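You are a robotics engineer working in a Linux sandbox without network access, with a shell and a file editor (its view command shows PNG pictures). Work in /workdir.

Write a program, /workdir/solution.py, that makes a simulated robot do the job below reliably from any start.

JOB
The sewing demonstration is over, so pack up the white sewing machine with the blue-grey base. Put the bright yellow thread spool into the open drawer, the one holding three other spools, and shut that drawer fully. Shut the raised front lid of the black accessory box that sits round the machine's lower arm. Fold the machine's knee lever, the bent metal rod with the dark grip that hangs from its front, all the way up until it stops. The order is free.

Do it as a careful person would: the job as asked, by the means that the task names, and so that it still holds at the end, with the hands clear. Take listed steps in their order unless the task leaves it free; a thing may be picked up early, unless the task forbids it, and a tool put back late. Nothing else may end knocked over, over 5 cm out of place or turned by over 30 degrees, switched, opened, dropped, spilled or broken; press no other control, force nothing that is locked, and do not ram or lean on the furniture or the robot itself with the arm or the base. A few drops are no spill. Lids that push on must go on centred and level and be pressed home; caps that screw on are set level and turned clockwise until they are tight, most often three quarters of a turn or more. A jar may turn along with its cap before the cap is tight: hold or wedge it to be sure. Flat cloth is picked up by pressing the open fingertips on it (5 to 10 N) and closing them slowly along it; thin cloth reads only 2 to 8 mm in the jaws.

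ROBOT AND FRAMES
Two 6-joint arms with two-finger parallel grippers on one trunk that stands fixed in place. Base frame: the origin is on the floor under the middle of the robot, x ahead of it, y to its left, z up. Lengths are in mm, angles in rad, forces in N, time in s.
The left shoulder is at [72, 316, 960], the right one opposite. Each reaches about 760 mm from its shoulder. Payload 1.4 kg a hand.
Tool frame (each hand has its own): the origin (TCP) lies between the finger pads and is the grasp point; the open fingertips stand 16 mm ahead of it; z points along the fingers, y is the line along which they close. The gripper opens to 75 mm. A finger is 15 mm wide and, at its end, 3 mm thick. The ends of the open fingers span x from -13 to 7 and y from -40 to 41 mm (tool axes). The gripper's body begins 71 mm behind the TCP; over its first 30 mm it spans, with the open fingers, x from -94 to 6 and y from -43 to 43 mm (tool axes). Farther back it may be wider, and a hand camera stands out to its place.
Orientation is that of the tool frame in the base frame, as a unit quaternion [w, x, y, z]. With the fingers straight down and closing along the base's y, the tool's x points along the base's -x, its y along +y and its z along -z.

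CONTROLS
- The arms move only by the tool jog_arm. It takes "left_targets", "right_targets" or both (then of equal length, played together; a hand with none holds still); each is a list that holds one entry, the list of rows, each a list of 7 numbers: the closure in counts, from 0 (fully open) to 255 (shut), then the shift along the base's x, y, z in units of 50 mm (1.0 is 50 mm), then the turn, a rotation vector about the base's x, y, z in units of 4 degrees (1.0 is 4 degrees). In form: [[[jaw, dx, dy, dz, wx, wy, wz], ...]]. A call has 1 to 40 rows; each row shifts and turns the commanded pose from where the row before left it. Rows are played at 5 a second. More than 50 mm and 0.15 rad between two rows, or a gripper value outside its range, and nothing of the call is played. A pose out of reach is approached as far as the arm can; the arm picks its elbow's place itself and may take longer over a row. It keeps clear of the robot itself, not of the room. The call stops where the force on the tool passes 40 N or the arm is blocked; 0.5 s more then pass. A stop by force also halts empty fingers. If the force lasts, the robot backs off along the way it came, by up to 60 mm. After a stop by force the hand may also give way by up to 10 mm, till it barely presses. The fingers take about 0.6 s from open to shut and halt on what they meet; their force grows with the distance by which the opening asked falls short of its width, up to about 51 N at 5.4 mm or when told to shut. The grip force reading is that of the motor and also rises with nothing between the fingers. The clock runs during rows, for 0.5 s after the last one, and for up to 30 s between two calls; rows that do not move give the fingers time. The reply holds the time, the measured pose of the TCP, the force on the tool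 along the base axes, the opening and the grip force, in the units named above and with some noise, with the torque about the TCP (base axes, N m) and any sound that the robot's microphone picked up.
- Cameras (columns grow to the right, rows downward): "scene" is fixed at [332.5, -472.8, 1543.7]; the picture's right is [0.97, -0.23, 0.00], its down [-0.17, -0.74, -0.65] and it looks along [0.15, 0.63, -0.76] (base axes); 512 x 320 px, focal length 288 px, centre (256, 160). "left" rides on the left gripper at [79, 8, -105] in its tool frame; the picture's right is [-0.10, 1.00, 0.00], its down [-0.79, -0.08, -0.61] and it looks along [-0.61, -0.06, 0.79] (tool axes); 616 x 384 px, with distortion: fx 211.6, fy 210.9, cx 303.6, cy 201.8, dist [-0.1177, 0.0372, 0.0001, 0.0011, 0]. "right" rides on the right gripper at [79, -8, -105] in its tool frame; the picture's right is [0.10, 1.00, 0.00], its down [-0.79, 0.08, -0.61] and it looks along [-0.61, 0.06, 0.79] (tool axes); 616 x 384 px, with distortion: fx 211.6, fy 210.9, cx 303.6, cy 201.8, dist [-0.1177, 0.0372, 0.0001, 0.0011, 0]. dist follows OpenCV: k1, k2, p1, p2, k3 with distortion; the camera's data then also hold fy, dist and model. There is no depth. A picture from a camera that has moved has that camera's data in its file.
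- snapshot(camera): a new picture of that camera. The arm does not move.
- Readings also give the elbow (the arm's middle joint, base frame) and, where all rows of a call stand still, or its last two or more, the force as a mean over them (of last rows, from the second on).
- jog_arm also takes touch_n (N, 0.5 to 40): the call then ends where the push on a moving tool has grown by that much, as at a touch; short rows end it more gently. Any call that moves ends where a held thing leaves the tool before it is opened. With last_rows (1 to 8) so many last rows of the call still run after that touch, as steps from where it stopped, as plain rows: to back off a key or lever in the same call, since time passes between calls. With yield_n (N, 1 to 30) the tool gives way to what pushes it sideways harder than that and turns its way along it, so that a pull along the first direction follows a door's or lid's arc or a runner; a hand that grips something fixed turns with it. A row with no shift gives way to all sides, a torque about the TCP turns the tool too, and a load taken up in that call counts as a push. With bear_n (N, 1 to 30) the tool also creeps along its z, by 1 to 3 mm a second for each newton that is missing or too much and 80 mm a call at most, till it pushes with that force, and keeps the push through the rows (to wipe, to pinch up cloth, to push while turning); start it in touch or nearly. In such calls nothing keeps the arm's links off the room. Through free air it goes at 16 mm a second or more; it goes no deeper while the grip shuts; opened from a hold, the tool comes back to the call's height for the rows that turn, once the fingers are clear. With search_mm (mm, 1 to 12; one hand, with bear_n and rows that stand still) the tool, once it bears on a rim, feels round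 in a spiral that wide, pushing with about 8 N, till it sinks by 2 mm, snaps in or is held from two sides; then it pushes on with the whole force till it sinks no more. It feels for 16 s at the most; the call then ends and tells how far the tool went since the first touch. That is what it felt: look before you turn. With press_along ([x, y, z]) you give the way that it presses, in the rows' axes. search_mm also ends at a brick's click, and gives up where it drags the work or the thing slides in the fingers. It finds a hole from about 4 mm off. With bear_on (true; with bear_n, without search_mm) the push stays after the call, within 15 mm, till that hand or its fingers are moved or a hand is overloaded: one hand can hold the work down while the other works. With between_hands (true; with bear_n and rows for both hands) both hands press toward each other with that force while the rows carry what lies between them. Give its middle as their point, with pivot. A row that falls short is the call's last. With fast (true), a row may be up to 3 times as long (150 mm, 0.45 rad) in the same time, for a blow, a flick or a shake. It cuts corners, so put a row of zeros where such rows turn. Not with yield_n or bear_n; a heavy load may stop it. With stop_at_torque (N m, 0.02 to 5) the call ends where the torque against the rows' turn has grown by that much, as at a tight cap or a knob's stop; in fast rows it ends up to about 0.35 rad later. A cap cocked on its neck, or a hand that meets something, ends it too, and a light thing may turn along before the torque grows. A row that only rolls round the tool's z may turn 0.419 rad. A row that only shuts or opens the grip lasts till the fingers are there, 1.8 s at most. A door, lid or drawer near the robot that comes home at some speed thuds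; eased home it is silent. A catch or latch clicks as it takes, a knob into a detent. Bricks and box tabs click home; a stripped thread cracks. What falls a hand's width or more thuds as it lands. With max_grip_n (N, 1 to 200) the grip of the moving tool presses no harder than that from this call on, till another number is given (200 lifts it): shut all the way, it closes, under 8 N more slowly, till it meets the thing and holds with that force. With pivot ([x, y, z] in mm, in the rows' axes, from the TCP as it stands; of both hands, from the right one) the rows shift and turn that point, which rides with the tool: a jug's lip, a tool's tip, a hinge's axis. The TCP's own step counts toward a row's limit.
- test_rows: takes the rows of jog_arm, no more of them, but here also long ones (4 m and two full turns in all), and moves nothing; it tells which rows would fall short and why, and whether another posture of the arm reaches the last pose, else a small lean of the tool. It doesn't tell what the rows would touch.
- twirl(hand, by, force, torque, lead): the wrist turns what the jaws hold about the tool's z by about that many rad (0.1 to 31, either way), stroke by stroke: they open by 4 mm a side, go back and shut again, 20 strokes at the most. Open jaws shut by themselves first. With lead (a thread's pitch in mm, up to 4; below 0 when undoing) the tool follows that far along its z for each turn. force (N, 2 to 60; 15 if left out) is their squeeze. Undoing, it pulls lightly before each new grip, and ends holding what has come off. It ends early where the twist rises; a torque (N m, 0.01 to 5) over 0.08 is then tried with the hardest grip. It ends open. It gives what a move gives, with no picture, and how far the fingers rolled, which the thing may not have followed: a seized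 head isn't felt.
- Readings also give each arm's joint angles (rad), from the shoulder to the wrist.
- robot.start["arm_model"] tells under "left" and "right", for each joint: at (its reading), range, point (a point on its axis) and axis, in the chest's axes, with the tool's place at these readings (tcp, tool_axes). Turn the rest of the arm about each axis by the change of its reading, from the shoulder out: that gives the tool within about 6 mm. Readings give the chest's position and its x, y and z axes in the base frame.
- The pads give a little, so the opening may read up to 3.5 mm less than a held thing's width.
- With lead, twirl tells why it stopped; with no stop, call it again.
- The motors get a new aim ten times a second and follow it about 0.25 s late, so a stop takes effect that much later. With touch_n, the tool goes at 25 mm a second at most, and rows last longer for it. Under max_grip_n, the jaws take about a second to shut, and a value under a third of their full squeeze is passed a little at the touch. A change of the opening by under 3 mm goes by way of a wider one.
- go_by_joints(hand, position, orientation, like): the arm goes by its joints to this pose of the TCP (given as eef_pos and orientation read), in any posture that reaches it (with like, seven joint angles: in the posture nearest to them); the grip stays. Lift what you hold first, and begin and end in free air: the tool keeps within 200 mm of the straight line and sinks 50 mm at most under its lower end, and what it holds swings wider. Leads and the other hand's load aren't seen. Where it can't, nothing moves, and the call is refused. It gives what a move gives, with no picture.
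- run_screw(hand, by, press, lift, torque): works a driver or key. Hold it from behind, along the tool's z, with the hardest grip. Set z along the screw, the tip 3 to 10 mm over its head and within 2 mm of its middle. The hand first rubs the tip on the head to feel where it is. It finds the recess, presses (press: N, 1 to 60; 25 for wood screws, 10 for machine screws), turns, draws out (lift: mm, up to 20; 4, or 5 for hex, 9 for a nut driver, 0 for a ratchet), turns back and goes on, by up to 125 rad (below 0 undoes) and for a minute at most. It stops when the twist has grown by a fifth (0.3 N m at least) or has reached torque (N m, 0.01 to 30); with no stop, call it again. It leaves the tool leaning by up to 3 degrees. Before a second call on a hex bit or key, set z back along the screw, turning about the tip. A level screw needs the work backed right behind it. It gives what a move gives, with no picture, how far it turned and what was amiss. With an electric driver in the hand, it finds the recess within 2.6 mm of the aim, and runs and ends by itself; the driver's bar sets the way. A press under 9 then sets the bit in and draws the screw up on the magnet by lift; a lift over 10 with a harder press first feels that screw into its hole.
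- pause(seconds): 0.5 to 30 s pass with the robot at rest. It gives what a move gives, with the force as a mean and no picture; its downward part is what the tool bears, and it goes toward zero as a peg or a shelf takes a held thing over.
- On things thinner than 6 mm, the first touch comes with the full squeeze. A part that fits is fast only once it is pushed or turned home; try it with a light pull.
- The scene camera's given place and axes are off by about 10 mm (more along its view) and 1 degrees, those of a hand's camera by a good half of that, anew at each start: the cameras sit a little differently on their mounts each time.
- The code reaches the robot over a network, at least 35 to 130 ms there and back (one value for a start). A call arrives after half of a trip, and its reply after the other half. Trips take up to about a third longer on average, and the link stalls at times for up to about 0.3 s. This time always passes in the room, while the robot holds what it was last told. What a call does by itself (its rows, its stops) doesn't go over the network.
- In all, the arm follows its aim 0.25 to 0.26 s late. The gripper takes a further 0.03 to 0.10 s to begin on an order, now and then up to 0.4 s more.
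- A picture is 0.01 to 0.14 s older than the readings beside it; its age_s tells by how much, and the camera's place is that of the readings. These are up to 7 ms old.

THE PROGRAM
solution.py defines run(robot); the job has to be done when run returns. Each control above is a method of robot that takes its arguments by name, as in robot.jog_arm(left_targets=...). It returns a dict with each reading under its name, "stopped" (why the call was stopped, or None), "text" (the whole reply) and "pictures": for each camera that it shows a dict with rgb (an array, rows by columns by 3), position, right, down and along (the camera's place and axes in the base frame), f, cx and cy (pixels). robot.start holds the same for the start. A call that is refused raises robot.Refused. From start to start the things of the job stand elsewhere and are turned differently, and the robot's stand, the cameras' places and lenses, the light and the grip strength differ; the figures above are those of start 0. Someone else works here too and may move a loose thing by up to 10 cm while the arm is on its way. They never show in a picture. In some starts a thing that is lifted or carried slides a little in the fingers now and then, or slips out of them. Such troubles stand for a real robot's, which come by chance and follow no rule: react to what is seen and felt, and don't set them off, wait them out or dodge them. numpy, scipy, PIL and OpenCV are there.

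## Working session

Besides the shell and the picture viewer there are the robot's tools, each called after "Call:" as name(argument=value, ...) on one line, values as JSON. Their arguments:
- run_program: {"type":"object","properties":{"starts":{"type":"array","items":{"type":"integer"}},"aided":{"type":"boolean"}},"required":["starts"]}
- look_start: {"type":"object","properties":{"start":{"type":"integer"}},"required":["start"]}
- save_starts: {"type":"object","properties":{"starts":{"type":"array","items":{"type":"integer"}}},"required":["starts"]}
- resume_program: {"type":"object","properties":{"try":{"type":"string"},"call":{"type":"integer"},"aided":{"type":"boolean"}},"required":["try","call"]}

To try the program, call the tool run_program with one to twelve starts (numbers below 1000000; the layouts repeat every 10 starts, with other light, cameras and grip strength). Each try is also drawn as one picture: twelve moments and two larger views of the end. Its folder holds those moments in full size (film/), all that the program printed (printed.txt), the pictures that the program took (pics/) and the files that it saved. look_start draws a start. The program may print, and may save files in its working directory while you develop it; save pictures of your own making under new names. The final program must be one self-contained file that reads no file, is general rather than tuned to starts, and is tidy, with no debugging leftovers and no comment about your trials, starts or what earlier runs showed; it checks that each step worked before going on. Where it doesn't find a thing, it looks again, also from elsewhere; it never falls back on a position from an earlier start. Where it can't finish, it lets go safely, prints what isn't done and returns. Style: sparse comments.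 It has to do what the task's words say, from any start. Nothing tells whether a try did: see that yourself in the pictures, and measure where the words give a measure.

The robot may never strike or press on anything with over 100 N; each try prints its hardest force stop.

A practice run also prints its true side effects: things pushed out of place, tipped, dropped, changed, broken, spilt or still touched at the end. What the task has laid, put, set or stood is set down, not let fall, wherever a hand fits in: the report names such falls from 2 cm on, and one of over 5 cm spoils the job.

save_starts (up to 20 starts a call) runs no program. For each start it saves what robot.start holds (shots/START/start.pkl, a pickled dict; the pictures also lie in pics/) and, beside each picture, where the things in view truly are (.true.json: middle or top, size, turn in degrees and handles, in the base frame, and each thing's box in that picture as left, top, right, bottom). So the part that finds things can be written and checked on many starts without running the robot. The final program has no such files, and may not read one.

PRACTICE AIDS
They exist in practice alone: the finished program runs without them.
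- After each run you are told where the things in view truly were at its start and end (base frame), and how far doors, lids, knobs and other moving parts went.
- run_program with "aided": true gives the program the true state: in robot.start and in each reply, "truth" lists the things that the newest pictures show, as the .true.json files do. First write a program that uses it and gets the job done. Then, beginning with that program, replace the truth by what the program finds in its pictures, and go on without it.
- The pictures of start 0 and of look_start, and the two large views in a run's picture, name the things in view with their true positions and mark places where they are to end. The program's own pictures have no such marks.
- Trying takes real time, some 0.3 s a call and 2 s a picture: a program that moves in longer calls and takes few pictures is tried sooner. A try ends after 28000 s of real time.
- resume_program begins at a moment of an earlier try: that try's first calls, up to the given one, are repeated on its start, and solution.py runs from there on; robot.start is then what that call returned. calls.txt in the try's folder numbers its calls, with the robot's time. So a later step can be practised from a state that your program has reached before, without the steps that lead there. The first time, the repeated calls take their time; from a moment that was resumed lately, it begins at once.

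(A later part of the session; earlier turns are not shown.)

Call:
run_program(starts=[0,5])

```text
start 0: the program ran to its end; ended at 194 s after 124 calls; force stops 0; side effects: none; picture: runs/006_start0/film.png
truly, at the start (base frame, mm): thread spool middle [436.0, 347.0, 833.0], turned 179.0 degrees; notions drawer top [523.0, 213.0, 634.0], turned -45.0 degrees; notions drawer middle [520.0, 210.0, 665.0], slid to 150.0 (shut 0.0, open 270.0); accessory box front lid middle [548.0, 268.0, 875.0], turned to 100.0 degrees (shut 0.0, open 100.0); folding knee lever arm middle [688.0, 91.0, 851.0], turned to -0.0 degrees (shut 0.0, open 80.0); blind stitch box lid middle [162.0, 664.0, 917.0], turned -45.0 degrees; buttonhole kit box lid middle [138.0, 685.0, 864.0], turned -45.0 degrees; lamp holder middle [317.0, 659.0, 850.0], turned -45.0 degrees; safety glasses middle [389.0, 565.0, 818.0], turned -142.0 degrees; needle bar middle [284.0, 796.0, 942.0], slid to 0.1 (shut -2.0, open 27.0); wrench socket middle [438.0, 631.0, 824.0], turned -45.0 degrees; wrench socket middle [452.0, 616.0, 824.0], turned -45.0 degrees; leather offcut middle [481.0, 431.0, 812.0], turned -45.0 degrees; wrench socket middle [464.0, 628.0, 824.0], turned -45.0 degrees; wrench socket middle [476.0, 640.0, 824.0], turned -45.0 degrees; socket holder middle [467.0, 660.0, 812.0], turned -45.0 degrees
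truly, at the end (base frame, mm): thread spool middle [436.0, 347.0, 833.0], turned 179.0 degrees; notions drawer top [521.0, 211.0, 634.0], turned -45.0 degrees; notions drawer middle [518.0, 208.0, 665.0], slid to 152.3 (shut 0.0, open 270.0); accessory box front lid middle [548.0, 268.0, 875.0], turned to 100.0 degrees (shut 0.0, open 100.0); folding knee lever arm middle [688.0, 91.0, 851.0], turned to -0.0 degrees (shut 0.0, open 80.0); clamp lamp shade middle [439.0, 486.0, 1264.0], turned to 0.0 degrees (shut -30.0, open 30.0); leather offcut middle [481.0, 431.0, 812.0], turned -45.0 degrees; leather patch middle [483.0, 430.0, 809.0], turned -45.0 degrees; presser foot middle [589.0, 361.0, 918.0], slid to -0.0 (shut 0.0, open 12.0); safety glasses middle [389.0, 565.0, 818.0], turned -142.0 degrees; blind stitch box lid middle [162.0, 664.0, 917.0], turned -45.0 degrees; bobbin cover lid middle [617.0, 316.0, 889.0], turned to -0.0 degrees (shut 0.0, open 110.0); stitch width slider middle [646.0, 209.0, 1033.0], slid to 0.0 (shut 0.0, open 62.0); lamp holder middle [317.0, 659.0, 850.0], turned -45.0 degrees; accessory box middle [607.0, 326.0, 842.0], turned -45.0 degrees; accessory box rear lid middle [647.0, 366.0, 863.0], turned to -0.0 degrees (shut 0.0, open 100.0)
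truly, parts that move: notions drawer slides from 0 (shut) to 270 (open) mm: 150 at the start, 150 to 152.3 on the way, 152.3 at the end; accessory box front lid turns from 0 (shut) to 100 (open) degrees: 100 at the start, 100 to 100 on the way, 100 at the end; folding knee lever arm turns from 0 (shut) to 80 (open) degrees: -0 at the start, -0 to -0 on the way, -0 at the end; needle bar slides from -2 (shut) to 27 (open) mm: 0.1 at the start, 0.1 to 0.1 on the way, 0.1 at the end; clamp lamp shade turns from -30 (shut) to 30 (open) degrees: 0 at the start, 0 to 0 on the way, 0 at the end; thread take-up lever slides from -2 (shut) to 30 (open) mm: 0.1 at the start, 0.1 to 0.1 on the way, 0.1 at the end; thread tension dial turns from 0 (shut) to 180 (open) degrees: 90 at the start, 90 to 90 on the way, 90 at the end; presser foot slides from 0 (shut) to 12 (open) mm: -0 at the start, -0 to -0 on the way, -0 at the end

start 5: the program ran to its end; ended at 193 s after 124 calls; force stops 0; side effects: none; picture: runs/006_start5/film.png
truly, at the start (base frame, mm): thread spool middle [753.0, 12.0, 833.0], turned -90.0 degrees; notions drawer top [720.0, -219.0, 634.0], turned -90.0 degrees; notions drawer middle [716.0, -219.0, 665.0], slid to 150.0 (shut 0.0, open 270.0); accessory box front lid middle [777.0, -199.0, 875.0], turned to 100.0 degrees (shut 0.0, open 100.0); folding knee lever arm middle [751.0, -422.0, 851.0], turned to -0.0 degrees (shut 0.0, open 80.0); knee lever middle [606.0, -422.0, 657.0], turned to -0.0 degrees (shut 0.0, open 12.0); pencil middle [620.0, -230.0, 638.0], turned -87.0 degrees; tape measure middle [670.0, -130.0, 667.0], turned -80.0 degrees; button thread spool middle [710.0, -262.0, 656.0], turned -90.0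 degrees; button thread spool middle [700.0, -210.0, 656.0], turned -90.0 degrees; blind stitch box middle [784.0, 355.0, 912.0], turned -90.0 degrees; blind stitch box lid middle [784.0, 355.0, 917.0], turned -90.0 degrees; buttonhole kit box lid middle [782.0, 387.0, 864.0], turned -90.0 degrees; button thread spool middle [720.0, -314.0, 656.0], turned -90.0 degrees; buttonhole kit box middle [782.0, 387.0, 859.0], turned -90.0 degrees; full bobbin middle [804.0, -209.0, 836.0], turned -90.0 degrees
truly, at the end (base frame, mm): thread spool middle [753.0, 12.0, 833.0], turned -90.0 degrees; notions drawer top [719.0, -219.0, 634.0], turned -90.0 degrees; notions drawer middle [715.0, -219.0, 665.0], slid to 150.6 (shut 0.0, open 270.0); accessory box front lid middle [777.0, -199.0, 875.0], turned to 100.0 degrees (shut 0.0, open 100.0); folding knee lever arm middle [751.0, -422.0, 851.0], turned to -0.0 degrees (shut 0.0, open 80.0)
truly, parts that move: notions drawer slides from 0 (shut) to 270 (open) mm: 150 at the start, 150 to 150.6 on the way, 150.6 at the end; accessory box front lid turns from 0 (shut) to 100 (open) degrees: 100 at the start, 100 to 100 on the way, 100 at the end; folding knee lever arm turns from 0 (shut) to 80 (open) degrees: -0 at the start, -0 to -0 on the way, -0 at the end; knee lever turns from 0 (shut) to 12 (open) degrees: -0 at the start, -0 to -0 on the way, -0 at the end; stitch width slider slides from 0 (shut) to 62 (open) mm: 0 at the start, 0 to 0 on the way, 0 at the end; needle bar slides from -2 (shut) to 28 (open) mm: 0.1 at the start, 0.1 to 0.1 on the way, 0.1 at the end; presser foot slides from 0 (shut) to 12 (open) mm: -0 at the start, -0 to -0 on the way, -0 at the end; bobbin cover lid turns from 0 (shut)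 to 110 (open) degrees: -0 at the start, -0 to -0 on the way, -0 at the end
```

```bash
cd /workdir; cat runs/005*/dbg.txt
```

```text
cat: 'runs/005*/dbg.txt': No such file or directory
```

```bash
cd /workdir && ls -la . src dev runs runs/006_start0 && cat mk.sh && cat src/a_geom.py
```

```text
.:
total 88
drwxr-xr-x  9 agent agent  4096 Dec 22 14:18 .
drwxr-xr-x 22 root  root   4096 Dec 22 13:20 ..
drwxr-xr-x  2 agent agent  4096 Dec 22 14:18 dev
-rwxr-xr-x  1 agent agent    73 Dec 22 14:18 mk.sh
drwxr-xr-x  2 agent agent  4096 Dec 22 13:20 pics
drwxr-xr-x  8 agent agent  4096 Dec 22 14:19 runs
drwxr-xr-x 42 agent agent  4096 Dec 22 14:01 shots
-rw-r--r--  1 agent agent 41833 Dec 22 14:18 solution.py
drwxr-xr-x  2 agent agent  4096 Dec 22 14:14 src
drwxr-xr-x  3 agent agent  4096 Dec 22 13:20 start0
-rw-r--r--  1 agent agent   904 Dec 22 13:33 tab.py
drwxr-xr-x  2 agent agent  4096 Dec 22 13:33 v

dev:
total 296192
drwxr-xr-x 2 agent agent      4096 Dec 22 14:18 .
drwxr-xr-x 9 agent agent      4096 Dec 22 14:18 ..
-rw-r--r-- 1 agent agent  86161278 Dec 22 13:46 ba.pkl
-rw-r--r-- 1 agent agent      3497 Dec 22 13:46 ba.py
-rw-r--r-- 1 agent agent      1440 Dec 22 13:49 base_body.py
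-rw-r--r-- 1 agent agent      2028 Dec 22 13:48 errm.py
-rw-r--r-- 1 agent agent       584 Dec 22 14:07 fing.npy
-rw-r--r-- 1 agent agent      2187 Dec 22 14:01 fing.py
-rw-r--r-- 1 agent agent      3797 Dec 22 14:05 fing2.py
-rw-r--r-- 1 agent agent      2109 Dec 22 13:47 gauge.py
-rw-r--r-- 1 agent agent      1700 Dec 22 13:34 kin.py
-rw-r--r-- 1 agent agent       337 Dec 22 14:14 lib.py
-rw-r--r-- 1 agent agent      1749 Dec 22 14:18 logger.py
-rw-r--r-- 1 agent agent 130887257 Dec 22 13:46 m.pkl
-rw-r--r-- 1 agent agent  86161346 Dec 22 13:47 map.pkl
-rw-r--r-- 1 agent agent       621 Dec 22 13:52 o2.py
-rw-r--r-- 1 agent agent      1630 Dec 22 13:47 ortho.py
-rw-r--r-- 1 agent agent      3109 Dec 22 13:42 sfm.py
-rw-r--r-- 1 agent agent      2349 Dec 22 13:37 survey_body.py
-rw-r--r-- 1 agent agent       998 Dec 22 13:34 t1.py
-rw-r--r-- 1 agent agent       390 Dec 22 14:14 t2.py
-rw-r--r-- 1 agent agent      1938 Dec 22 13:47 tomo.py
-rw-r--r-- 1 agent agent      1122 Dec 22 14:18 x1.py
-rw-r--r-- 1 agent agent      1013 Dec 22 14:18 x2.py

runs:
total 32
drwxr-xr-x 8 agent agent 4096 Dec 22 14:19 .
drwxr-xr-x 9 agent agent 4096 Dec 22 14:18 ..
drwxr-xr-x 4 agent agent 4096 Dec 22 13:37 002_start2
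drwxr-xr-x 4 agent agent 4096 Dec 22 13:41 003_start2
drwxr-xr-x 4 agent agent 4096 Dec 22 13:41 003_start4
drwxr-xr-x 4 agent agent 4096 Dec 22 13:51 004_start1
drwxr-xr-x 4 agent agent 4096 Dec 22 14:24 006_start0
drwxr-xr-x 4 agent agent 4096 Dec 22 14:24 006_start5

runs/006_start0:
total 24976
drwxr-xr-x 4 agent agent     4096 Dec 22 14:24 .
drwxr-xr-x 8 agent agent     4096 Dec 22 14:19 ..
-rw-r--r-- 1 agent agent     2319 Jan  1  1970 calls.txt
-rw-r--r-- 1 agent agent     2943 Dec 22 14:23 dbg.txt
drwxr-xr-x 2 agent agent     4096 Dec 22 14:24 film
-rw-r--r-- 1 agent agent  1968477 Jan  1  1970 film.png
-rw-r--r-- 1 agent agent 23532718 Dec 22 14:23 log.pkl
drwxr-xr-x 2 agent agent     4096 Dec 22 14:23 pics
-rw-r--r-- 1 agent agent        0 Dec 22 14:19 printed.txt
-rw-r--r-- 1 agent agent    41833 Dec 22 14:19 solution.py

src:
total 48
drwxr-xr-x 2 agent agent  4096 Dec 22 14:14 .
drwxr-xr-x 9 agent agent  4096 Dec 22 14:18 ..
-rw-r--r-- 1 agent agent 11096 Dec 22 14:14 a_geom.py
-rw-r--r-- 1 agent agent 11189 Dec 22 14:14 b_vision.py
-rw-r--r-- 1 agent agent 15664 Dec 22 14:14 c_arm.py
#!/bin/bash
cd /workdir; cat src/?_*.py "$@" dev/logger.py > solution.py
"""Pack up the sewing machine: stow the spool, shut drawer and lid, fold the knee lever.

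Planning is done in the bench frame (x into the bench, y to its left, z up, origin under
the middle of the open drawer). Edges of the bench and of the fingers in the pictures give
that frame, the arms' joint errors and the cameras' mounts.
"""
from itertools import product

import cv2
import numpy as np
from scipy.optimize import least_squares
from scipy.spatial.transform import Rotation

X, Y, Z = np.eye(3)
HANDS = ("left", "right")


class Failed(Exception):
    """A step did not work."""


# ---------------------------------------------------------------- poses (4 x 4 matrices)

def turn(vector):
    vector = np.asarray(vector, float)
    matrices = Rotation.from_rotvec(vector.reshape(-1, 3)).as_matrix()
    return matrices.reshape(vector.shape + (3,))


def about(axis, angle):
    return turn(np.asarray(angle, float)[..., None] * axis)


def pose(rotation=np.eye(3), place=np.zeros(3)):
    place = np.asarray(place, float)
    out = np.zeros(np.broadcast_shapes(rotation.shape[:-2], place.shape[:-1]) + (4, 4))
    out[..., :3, :3], out[..., :3, 3], out[..., 3, 3] = rotation, place, 1
    return out


def carry(frame, points):
    return points @ np.swapaxes(frame[..., :3, :3], -1, -2) + frame[..., None, :3, 3]


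def nudge(frame, step):
    return frame @ pose(turn(step[..., :3]), step[..., 3:])


def between(first, second):
    change = np.linalg.inv(first) @ second
    return np.r_[Rotation.from_matrix(change[:3, :3]).as_rotvec(), change[:3, 3]]


def attitude(heading, lean, roll=0):
    """Tool axes from degrees: fingers lean from straight down toward the heading."""
    return (about(Z, np.radians(heading)) @ about(Y, np.radians(180 - np.asarray(lean)))
            @ about(Z, np.radians(roll)))


def unit(vectors):
    return vectors / np.maximum(np.linalg.norm(vectors, axis=-1, keepdims=True), 1e-9)


def grid(*axes):
    return np.array(list(product(*axes)), float).T


def along(corners, spacing):
    """Points on a polyline."""
    corners = np.asarray(corners, float)
    parts = [np.linspace(a, b, int(np.linalg.norm(b - a) / spacing) + 1, endpoint=False)
             for a, b in zip(corners, corners[1:])]
    return np.vstack(parts + [corners[-1:]])


def slopes(function, steps):
    """Jacobian at zero by forward differences."""
    base = function(np.zeros(len(steps)))
    return np.stack([(function(row) - base) / row.sum() for row in np.diag(steps)], -1)


# ---------------------------------------------------------------- the bench

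TABLE_TOP, MAT_TOP, DRAWER_FLOOR = 800, 808, 634
DRAWER_FACE, DRAWER_TRAVEL = -146, 150
LID_HINGE, LID_WIDTH, LID_SPAN, LID_RAISED = np.array([65, 0, 858]), 36, (-60, 100), 100
LEVER_PIVOT, LEVER_RADIUS, LEVER_FOLDED = np.array([73, -203, 851]), 5, 80
LEVER_BENDS = np.array([(0, 0, 0), (-110, 0, 0), (-145, 0, -5), (-179, 0, -29),
                        (-192, 0, -89), (-193, 0, -151), (-186, 0, -218), (-180, 0, -300)])

# Boxes: x from, x to, y from, y to, z from, z to.
MAT = (1, 289, -348, 252, TABLE_TOP, MAT_TOP)
MACHINE_BASE = (63, 230, -255, 97, MAT_TOP, 828)
FURNITURE = [
    MAT,
    (-19, 600, -1500, 318, 775, TABLE_TOP),
    (-560, -19, -1500, -305, 776, TABLE_TOP),   # side table
    (-520, -19, -1500, -335, 0, 776),
    (4, 600, -1500, 271, 752, 775),             # apron
    (4, 600, 172, 271, 0, 752),
    (4, 600, -1500, -172, 600, 752),
    (35, 600, 318, 385, 770, 798),              # ledge
    (-47, 600, 410, 2000, 795, 830),            # left table
    (-15, 600, 440, 2000, 0, 795),
]
MACHINE = [
    MACHINE_BASE,
    (105, 185, -125, 95, 828, 889),             # lower arm
    (85, 205, -237, -125, 828, 890),            # pillar
    (92, 200, -232, -125, 890, 1010),
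    (92, 200, -262, 85, 1010, 1095),            # upper arm
    (100, 190, 0, 85, 970, 1010),               # head
    (125, 165, 40, 75, 889, 970),               # needle
    (76, 100, -172, -78, 1015, 1110),           # stitch controls
]
ACCESSORY_BOX = (66, 215, -62, 104, 828, 860)
CLUTTER = [
    (85, 360, 300, 415, 798, 842),              # glasses, sockets
    (-6, 134, 478, 1000, 830, 940),             # cartons
    (140, 600, 430, 2000, 830, 880),
    (215, 600, 480, 2000, 830, 1120),           # old machines
    (40, 400, 170, 355, 1140, 1500),            # lamps
    (190, 400, -160, 30, 1150, 1500),
    (180, 400, -560, -370, TABLE_TOP, 1500),
    (400, 600, -1500, 2000, TABLE_TOP, 2000),   # shelves
]
DRAWER_FRONT = [(DRAWER_FACE, -128, -169, 169, 622, 752), (-168, -146, -42, 42, 708, 742)]
DRAWER_TRAY = [(-128, 150, 150, 158, 622, 721), (-128, 150, -158, -150, 622, 721),
               (-128, 150, -150, 150, 622, DRAWER_FLOOR)]
DRAWER_CONTENTS = [(-72, -28, 50, 128, 634, 701), (-38, -2, -9, 27, 634, 678),
                   (-28, 8, -61, -25, 634, 678), (-18, 18, -113, -77, 634, 678)]

# Edges: from, to, way to the brighter side, side that they are seen from.
FIXED_EDGES = [
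    ((1, -340, 801), (1, 245, 801), -X, Z),
    ((252, 8, 800), (252, 60, 800), Y, Y), ((252, 205, 800), (252, 282, 800), Y, Y),
    ((252, 8, 806), (252, 60, 806), Y, -Y), ((252, 205, 806), (252, 282, 806), Y, -Y),
    ((-348, 8, 800), (-348, 282, 800), -Y, -Y), ((-348, 8, 806), (-348, 282, 806), -Y, Y),
    ((289, -340, 806), (289, 245, 806), X, Z),
    ((-19, -295, 774), (-19, 310, 774), Z, -X),
    ((318, -15, 800), (318, 30, 800), -Y, Z),
    ((-400, -305, 799), (-30, -305, 799), -Y, Z),
    ((3, 271, 450), (3, 271, 760), -Y, -Y),
    ((66, -55, 828), (66, 75, 828), -Z, -X),
]
DRAWER_EDGES = [
    ((-128, -162, 752), (-128, 162, 752), -X, Z),
    ((-146, -162, 626), (-146, 162, 626), Z, -X),
    ((-146, 169, 632), (-146, 169, 745), -Y, -Y), ((-146, -169, 632), (-146, -169, 745), Y, Y),
    ((-120, 158, 721), (-10, 158, 721), -Y, -Y), ((-120, -158, 721), (-10, -158, 721), Y, Y),
]


def slid(boxes, shift):
    return [(b[0] + shift, b[1] + shift, *b[2:]) for b in boxes]


def lever_points(angle, points=LEVER_BENDS):
    return LEVER_PIVOT + np.asarray(points) @ about(Y, np.radians(angle)).T


def box_distance(points, boxes):
    """Signed distance from each point to the nearest box."""
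    x, y, z = np.moveaxis(points, -1, 0).astype(np.float32, order="C")
    nearest = np.full(x.shape, np.inf, np.float32)
    for x0, x1, y0, y1, z0, z1 in np.float32(boxes):
        a, b, c = np.maximum(x0 - x, x - x1), np.maximum(y0 - y, y - y1), np.maximum(z0 - z, z - z1)
        outside = np.sqrt(np.maximum(a, 0) ** 2 + np.maximum(b, 0) ** 2 + np.maximum(c, 0) ** 2)
        nearest = np.minimum(nearest, outside + np.minimum(np.maximum(np.maximum(a, b), c), 0))
    return nearest


def hidden(points, eye, boxes):
    boxes = np.asarray(boxes, float)
    ray = (eye - points + 1e-6)[:, None]
    low = (boxes[:, 0::2] + 2.5 - points[:, None]) / ray
    high = (boxes[:, 1::2] - 2.5 - points[:, None]) / ray
    enter, leave = np.minimum(low, high).max(-1), np.maximum(low, high).min(-1)
    return ((enter < leave) & (leave > 0) & (enter < 1)).any(1)


def edge_marks(edges, eye, shift=0):
    """Rows of a point on an edge, one beside it on the edge and one on the bright side."""
    marks = []
    for start, end, bright, facing in edges:
        points = along([start, end], 9) + shift * X
        points = points[unit(eye - points) @ facing > 0.05]
        marks.append(np.stack([points, points + unit(np.subtract(end, start)), points + bright], 1))
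    return np.vstack(marks)


# ---------------------------------------------------------------- the arms' build

FULL_OPENING, FINGERTIP = 75, 16
SHOULDER, UPPER_ARM, FOREARM = np.array([20, 0, 41]), 264 * Z, np.array([245, 0, 60])
WRIST, WRIST_TO_TCP = -74 * Z, np.array([44, 0, 166.3])
SAG = np.radians([0, 0.05, 0.07, 0.3, 0, 0])    # per N m
TRUNK = [(-200, 135, -420, 420, 820, 925), (-200, 110, -110, 110, 0, 820),
         (-200, 40, -60, 60, 925, 2000)]

# Hull of one shut finger, and the outline of the open right hand that its camera sees.
FINGER = np.vstack([
    along([(7, 24, -70), (7, 23, -51), (7, 7, -12), (7, 2, 16), (-7, 2, 16), (-46, 9, -31),
           (-64, 20, -50), (-94, 24, -55), (-94, 24, -70), (7, 24, -70)], 9),
    along([(7, 23, -51), (-94, 24, -55), (-94, 0, -55)], 14)])
FINGER_OUTLINE = [
    [(-47.6, -39.9, -26.7), (-7.4, -37.1, 13.2), (6.6, -37.4, 15.6)],
    [(6.6, -39.6, 15.6), (6.6, -44.5, -12.2), (6.5, -60.1, -49.6), (4.2, -62, -68.9),
     (-25.2, -62.5, -68.5)],
    [(7.3, -24.8, -64), (7, -2.3, -63.9), (6.3, -2.6, -72.1)],
    [(-25.1, 61.1, -62.4), (8, 60.9, -62.6), (8, 60.6, -54.4), (7.3, 44, -12.3), (7.5, 39, 15.6)],
    [(7.4, 37.4, 15.6), (-6, 37.1, 14.1), (-43.1, 36.7, -41.2)],
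]


def finger_points(opening):
    one = FINGER + opening / 2 * Y
    return [one, one * [1, -1, 1]]


def body_points():
    ring = np.array([(6, 43, 0), (-94, 43, 0), (-94, -43, 0), (6, -43, 0), (6, 43, 0)])
    return np.vstack([along(ring + z * Z, 22)[1:] for z in (-71, -86, -101)])


def forward(q):
    """Tool pose and the places of shoulder, elbow and both wrist joints, from the arm's foot."""
    a, b, c, d, e, f = np.moveaxis(q, -1, 0)
    swing = about(Z, a)
    hand = swing @ about(Y, b + c + d - np.pi)
    links = [swing @ SHOULDER, swing @ about(Y, b) @ UPPER_ARM,
             swing @ about(Y, b + c - np.pi / 2) @ FOREARM, hand @ WRIST]
    joints = np.cumsum(np.stack(links, -2), -2)
    axes = hand @ about(X, np.pi / 2 - e) @ about(Z, -f) * [-1, 1, -1]
    return pose(axes, joints[..., 3, :] + axes @ WRIST_TO_TCP), joints


def inverse(tool):
    """Joint angles for tool poses, and the reach that is left over (below 0: too far)."""
    wrist = tool[..., :3, 3] - tool[..., :3, :3] @ WRIST_TO_TCP
    a = np.arctan2(wrist[..., 1], wrist[..., 0])
    m = about(Z, -a) @ tool[..., :3, :3] * [-1, 1, -1]
    pitch = np.arctan2(m[..., 0, 2], m[..., 2, 2])
    out = np.hypot(wrist[..., 0], wrist[..., 1]) - SHOULDER[0] - WRIST[2] * np.sin(pitch)
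    up = wrist[..., 2] - SHOULDER[2] - WRIST[2] * np.cos(pitch)
    upper, fore = UPPER_ARM[2], np.linalg.norm(FOREARM)
    cosine = (out ** 2 + up ** 2 - upper ** 2 - fore ** 2) / (2 * upper * fore)
    bend = np.arccos(np.clip(cosine, -1, 0.992))
    b = np.arctan2(out, up) - np.arctan2(fore * np.sin(bend), upper + fore * np.cos(bend))
    c = bend + np.arctan2(FOREARM[2], FOREARM[0])
    e = np.pi / 2 + np.arcsin(np.clip(m[..., 1, 2], -1, 1))
    f = -np.arctan2(m[..., 1, 0], m[..., 1, 1])
    return np.stack([a, b, c, pitch + np.pi - b - c, e, f], -1), upper + fore - np.hypot(out, up)


def sag(q):
    tool, joints = forward(q)
    out = np.vstack([joints[:3], tool[:3, 3]]) @ about(Z, q[0])[:, 0]
    weights = np.array([0, 12, 14, 5])
    return SAG * np.r_[0, [weights[i:] @ (out[i:] - out[i]) / 1000 for i in range(3)], 0, 0]

PALM, PALM_RADII = np.array([(-40, 0, -65), (-5, 0, -15)]), np.array([80, 50])
SPOOL_PROFILE = [(17.5, -25), (17.5, -23), (13.5, 25)]
SPOOL = np.array([(r * np.cos(a), r * np.sin(a), z) for r, z in SPOOL_PROFILE
                  for a in np.linspace(0, 2 * np.pi, 20, endpoint=False)])
```

```bash
cd /workdir && cat src/b_vision.py
```

```text
# ---------------------------------------------------------------- pictures

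GOOD_SHARE = 0.5


class Picture:
    def __init__(self, name, data, joints=None, opening=FULL_OPENING):
        self.name, self.joints, self.opening = name, joints, opening
        self.rgb = np.asarray(data["rgb"], np.float32)
        self.focal = np.array([data["f"], data.get("fy", data["f"])])
        self.centre = np.array([data["cx"], data["cy"]])
        self.lens = np.asarray(data.get("dist", np.zeros(5)), float)
        self.open = np.ones(self.rgb.shape[:2], np.float32)
        self.pose = np.eye(4)
        self.tone = np.sqrt(self.rgb[..., 0] + 20)
        self.gradients = {}

    def project(self, points, camera=None):
        camera = self.pose if camera is None else camera
        local = (points - camera[:3, 3]) @ camera[:3, :3]
        flat = np.clip(local[..., :2] / np.maximum(local[..., 2:], 1e-3), -5, 5)
        square = (flat ** 2).sum(-1, keepdims=True)
        k1, k2, p1, p2, k3 = self.lens
        gain = 1 + square * (k1 + square * (k2 + square * k3)) + 2 * (flat @ [p2, p1])[..., None]
        return (flat * gain + square * [p2, p1]) * self.focal + self.centre

    @staticmethod
    def read(image, pixels):
        pixels = np.clip(pixels, -9, 9999).astype(np.float32)
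        values = cv2.remap(image, pixels.reshape(-1, pixels.shape[-2], 2), None, cv2.INTER_LINEAR)
        return values.reshape(pixels.shape[:-1] + image.shape[2:])

    def shows(self, points, boxes):
        return ((self.read(self.open, self.project(points)) > 0.99)
                & ~hidden(points, self.pose[:3, 3], boxes))

    def normals(self, marks, camera=None):
        at, beside, bright = np.moveaxis(self.project(marks, camera), -2, 0)
        normals = unit((beside - at)[..., ::-1] * [1, -1])
        return normals * np.sign((normals * (bright - at)).sum(-1, keepdims=True))

    def contrast(self, pixels, normals, blur=0.8):
        """How clearly the picture brightens along the normals, from -1 to 1."""
        if blur not in self.gradients:
            down, right = np.gradient(cv2.GaussianBlur(self.tone, (0, 0), blur))
            self.gradients[blur] = np.dstack([right, down]) * np.float32(blur + 0.7)
        gradient = self.read(self.gradients[blur], pixels)
        size = np.linalg.norm(gradient, axis=-1) + 1e-6
        return ((gradient * normals).sum(-1) / size) ** 3 * size / (size + 0.8)

    def cover(self, points, camera):
        outline = cv2.convexHull(np.int32(np.clip(self.project(points, camera), -2000, 2000)))
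        cv2.fillConvexPoly(self.open, outline, 0)
        cv2.polylines(self.open, [outline], True, 0, 5)

    def colours(self, blur):
        return np.moveaxis(cv2.GaussianBlur(self.rgb, (0, 0), blur) + 3, -1, 0)

    def materials(self):
        red, green, blue = self.colours(1.2)
        return {"mat": (green > 1.2 * red) & (green > 1.1 * blue) & (green < 150),
                "wood": (red > 1.25 * blue) & (green > 0.7 * red) & (red > 0.95 * green) & (red > 70),
                "white": (red < 1.2 * blue) & (blue < 1.25 * red) & (green > 115),
                "black": (red < 45) & (green < 45) & (green < 1.2 * red)}


def fit_edges(pixels_of, normals, contrast, rng):
    """Six camera parameters (unit prior) that lay model edges on the picture's edges.

    Returns them with their covariance and the share of the edge points found.
    """
    base, motion = pixels_of(np.zeros(6)), slopes(pixels_of, [0.05] * 6)
    across = np.einsum("na,nak->nk", normals, motion)
    stiffness = across.T @ across / len(across)
    crowd = np.zeros((1, 6))
    for spread, blur in ((60, 5.0), (5, 3.0), (3, 2.0), (1.5, 1.2)):
        shape = np.linalg.cholesky(np.linalg.inv(0.7 * np.eye(6) + stiffness / spread ** 2))
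        crowd = np.vstack([crowd, rng.choice(crowd, 2500) + rng.normal(size=(2500, 6)) @ shape.T])
        pixels = base + np.einsum("nak,hk->hna", motion, crowd, optimize=True)
        score = contrast(pixels, normals, blur).mean(1) - 0.003 * (crowd ** 2).sum(1)
        crowd = crowd[np.argsort(-score)[:40]]
    best = crowd[0]
    for reach in (5, 4, 3, 2, 2, 2):
        steps = np.linspace(-reach, reach, 41)
        profile = contrast(pixels_of(best)[:, None] + steps[:, None] * normals[:, None],
                           normals[:, None], 0.8)
        peak = (profile * np.exp(-0.5 * (steps / reach) ** 2)).argmax(1)
        strength = profile[np.arange(len(peak)), peak]
        crest = np.maximum(profile - 0.7 * strength[:, None], 1e-9)
        crest *= abs(steps - steps[peak, None]) < 2
        offset = crest @ steps / crest.sum(1)
        weight = np.clip(strength - 0.2, 0, 1) / (1 + (offset / (0.35 * reach)) ** 2) ** 2
        information = (across.T * weight) @ across + np.eye(6)
        best = best + np.linalg.solve(information, across.T @ (weight * offset) - best)
    return best, np.linalg.inv(information), np.mean((strength > 0.25) & (abs(offset) < 1))


def colour_model():
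    """Points of the bench with the material that shows there, and their weight."""
    def fill(box, spacing):
        return grid(*[np.linspace(low, high, int((high - low) / spacing) + 3)[1:-1]
                      for low, high in zip(box[0::2], box[1::2])]).T

    mat = np.vstack([along([(200, -335, 806), (12, -335, 806), (12, 240, 806), (45, 240, 806),
                            (45, -290, 806), (120, -290, 806)], 25),
                     fill((200, 289, 110, 252, 800, 808), 45)])
    wood = np.vstack([along([(180, -362, 800), (-12, -362, 800), (-12, 270, 800), (280, 270, 800)], 30),
                      along([(-20, 154, 715), (-137, 154, 735), (-137, -154, 735), (-20, -154, 715)], 25),
                      along([(-40, -320, 800), (-300, -320, 800)], 50)])
    white = np.vstack([fill(box, 70) for box in MACHINE[1:6]])
    return {"mat": (mat, 0.45), "wood": (wood, 0.3), "white": (white, 0.2),
            "black": (fill((62, 80, -62, 104, 835, 865), 20), 0.05)}


def bench_guesses(picture, camera, rng):
    """The likeliest bench frames, by where its colours lie in the picture."""
    model, materials = colour_model(), picture.materials()

    def frames(guesses):
        return pose(about(Z, guesses[:, 2]), guesses * [1, 1, 0])

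    def agreement(guesses, blur):
        total = 0
        for name, (points, weight) in model.items():
            image = cv2.GaussianBlur(materials[name] * picture.open, (0, 0), blur)
            pixels = picture.project(carry(frames(guesses), points), camera)
            total = total + weight * picture.read(image, pixels).mean(1)
        return total

    found = []
    for yaw in np.radians(np.arange(-90, 91, 10)):
        crowd = grid(np.arange(250, 1000, 30), np.arange(-660, 661, 30), [yaw]).T
        for blur in (6, 3, 1.5):
            score = agreement(crowd, blur)
            best = crowd[np.argsort(-score)[:8]]
            crowd = rng.choice(best, 300) + rng.normal(size=(300, 3)) * [2.5, 2.5, 0.009] * blur
        found.append((score.max(), *best[0]))
    return frames(np.array(sorted(found, reverse=True))[:3, 1:])


class Calibration:
    """Kalman filter over the bench's place and the errors of joints and camera mounts."""

    SPREADS = {"bench": [1e-4, 1e-4, 0.05, 25, 25, 2], "scene": [0.012] * 3 + [7, 7, 15],
               "joints": np.radians([0.9, 0.7, 0.7, 2.4, 2.4, 1.8]),
               "foot": [0.002] * 3 + [1.2] * 3, "mount": [0.007] * 3 + [3.5, 3.5, 8]}
    BLOCKS = ["bench", "scene"] + [f"{hand} {part}" for hand in HANDS
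                                   for part in ("joints", "foot", "mount")]
    PLAY = np.radians(0.1)

    def __init__(self, bench, feet, mounts):
        self.guess, self.feet, self.mounts = bench, feet, mounts
        self.state = np.zeros(6 * len(self.BLOCKS))
        self.cov = np.diag(np.concatenate([self.SPREADS[b.split()[-1]] for b in self.BLOCKS]) ** 2)

    def span(self, block):
        return 6 * self.BLOCKS.index(block) + np.arange(6)

    def part(self, block, change=0):
        return (self.state + change)[self.span(block)]

    def base(self, change=0):
        """The robot's base frame in the bench frame."""
        return np.linalg.inv(nudge(self.guess, self.part("bench", change)))

    def foot(self, hand, change=0):
        return self.base(change) @ nudge(self.feet[hand], self.part(hand + " foot", change))

    def mount(self, hand, change=0):
        return nudge(self.mounts[hand], self.part(hand + " mount", change))

    def true_joints(self, hand, read, change=0):
        return read + sag(read) + self.part(hand + " joints", change)

    def camera(self, picture, change=0):
        name = picture.name
        if name == "scene":
            return self.base(change) @ nudge(self.mounts[name], self.part(name, change))
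        tool = forward(self.true_joints(name, picture.joints, change))[0]
        return self.foot(name, change) @ tool @ self.mount(name, change)

    def absorb(self, camera_of, picture, marks, contrast, rng):
        """Fit the marks' edges and take the result in if they match; returns the share found."""
        before = camera_of(0)
        jacobian = slopes(lambda change: between(before, camera_of(change)), [1e-4] * len(self.state))
        prior = jacobian @ self.cov @ jacobian.T
        root = np.linalg.cholesky(prior)
        best, left_over, share = fit_edges(
            lambda z: picture.project(marks[:, 0], nudge(before, root @ z)),
            picture.normals(marks, before), contrast, rng)
        if share >= GOOD_SHARE:
            gain = self.cov @ jacobian.T @ np.linalg.inv(prior)
            for _ in range(3):
                self.state = self.state + gain @ between(camera_of(0), nudge(before, root @ best))
            self.cov = self.cov - gain @ (prior - root @ left_over @ root.T) @ gain.T
        return share

    def fit_fingers(self, pictures, rng):
        hand = pictures[0].name
        marks = []
        for corners in FINGER_OUTLINE:
            points = along(corners, 3) * [1, 1 if hand == "right" else -1, 1]
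            middle = (points[1:] + points[:-1]) / 2
            marks.append(np.stack([middle, points[1:], middle + [0.3, 0.5, 0.7]], 1))
        return self.absorb(lambda change: self.mount(hand, change), pictures[0], np.vstack(marks),
                           lambda *a: np.mean([abs(p.contrast(*a)) for p in pictures], 0), rng)

    def fit_bench(self, picture, room, rng):
        """Sets the picture's pose; returns the share of the bench's edges that it shows."""
        if picture.name in HANDS:
            joints = self.span(picture.name + " joints")
            self.cov[joints, joints] += self.PLAY ** 2
            for part in finger_points(picture.opening) + [body_points()]:
                picture.cover(part, self.mount(picture.name))
        picture.pose = self.camera(picture)
        marks = room.marks(picture.pose[:3, 3])
        marks = marks[picture.shows(marks[:, 0], room.opaque())]
        if len(marks) < 40:
            return 0
        share = self.absorb(lambda change: self.camera(picture, change), picture, marks,
                            picture.contrast, rng)
        picture.pose = self.camera(picture)
        return share
```

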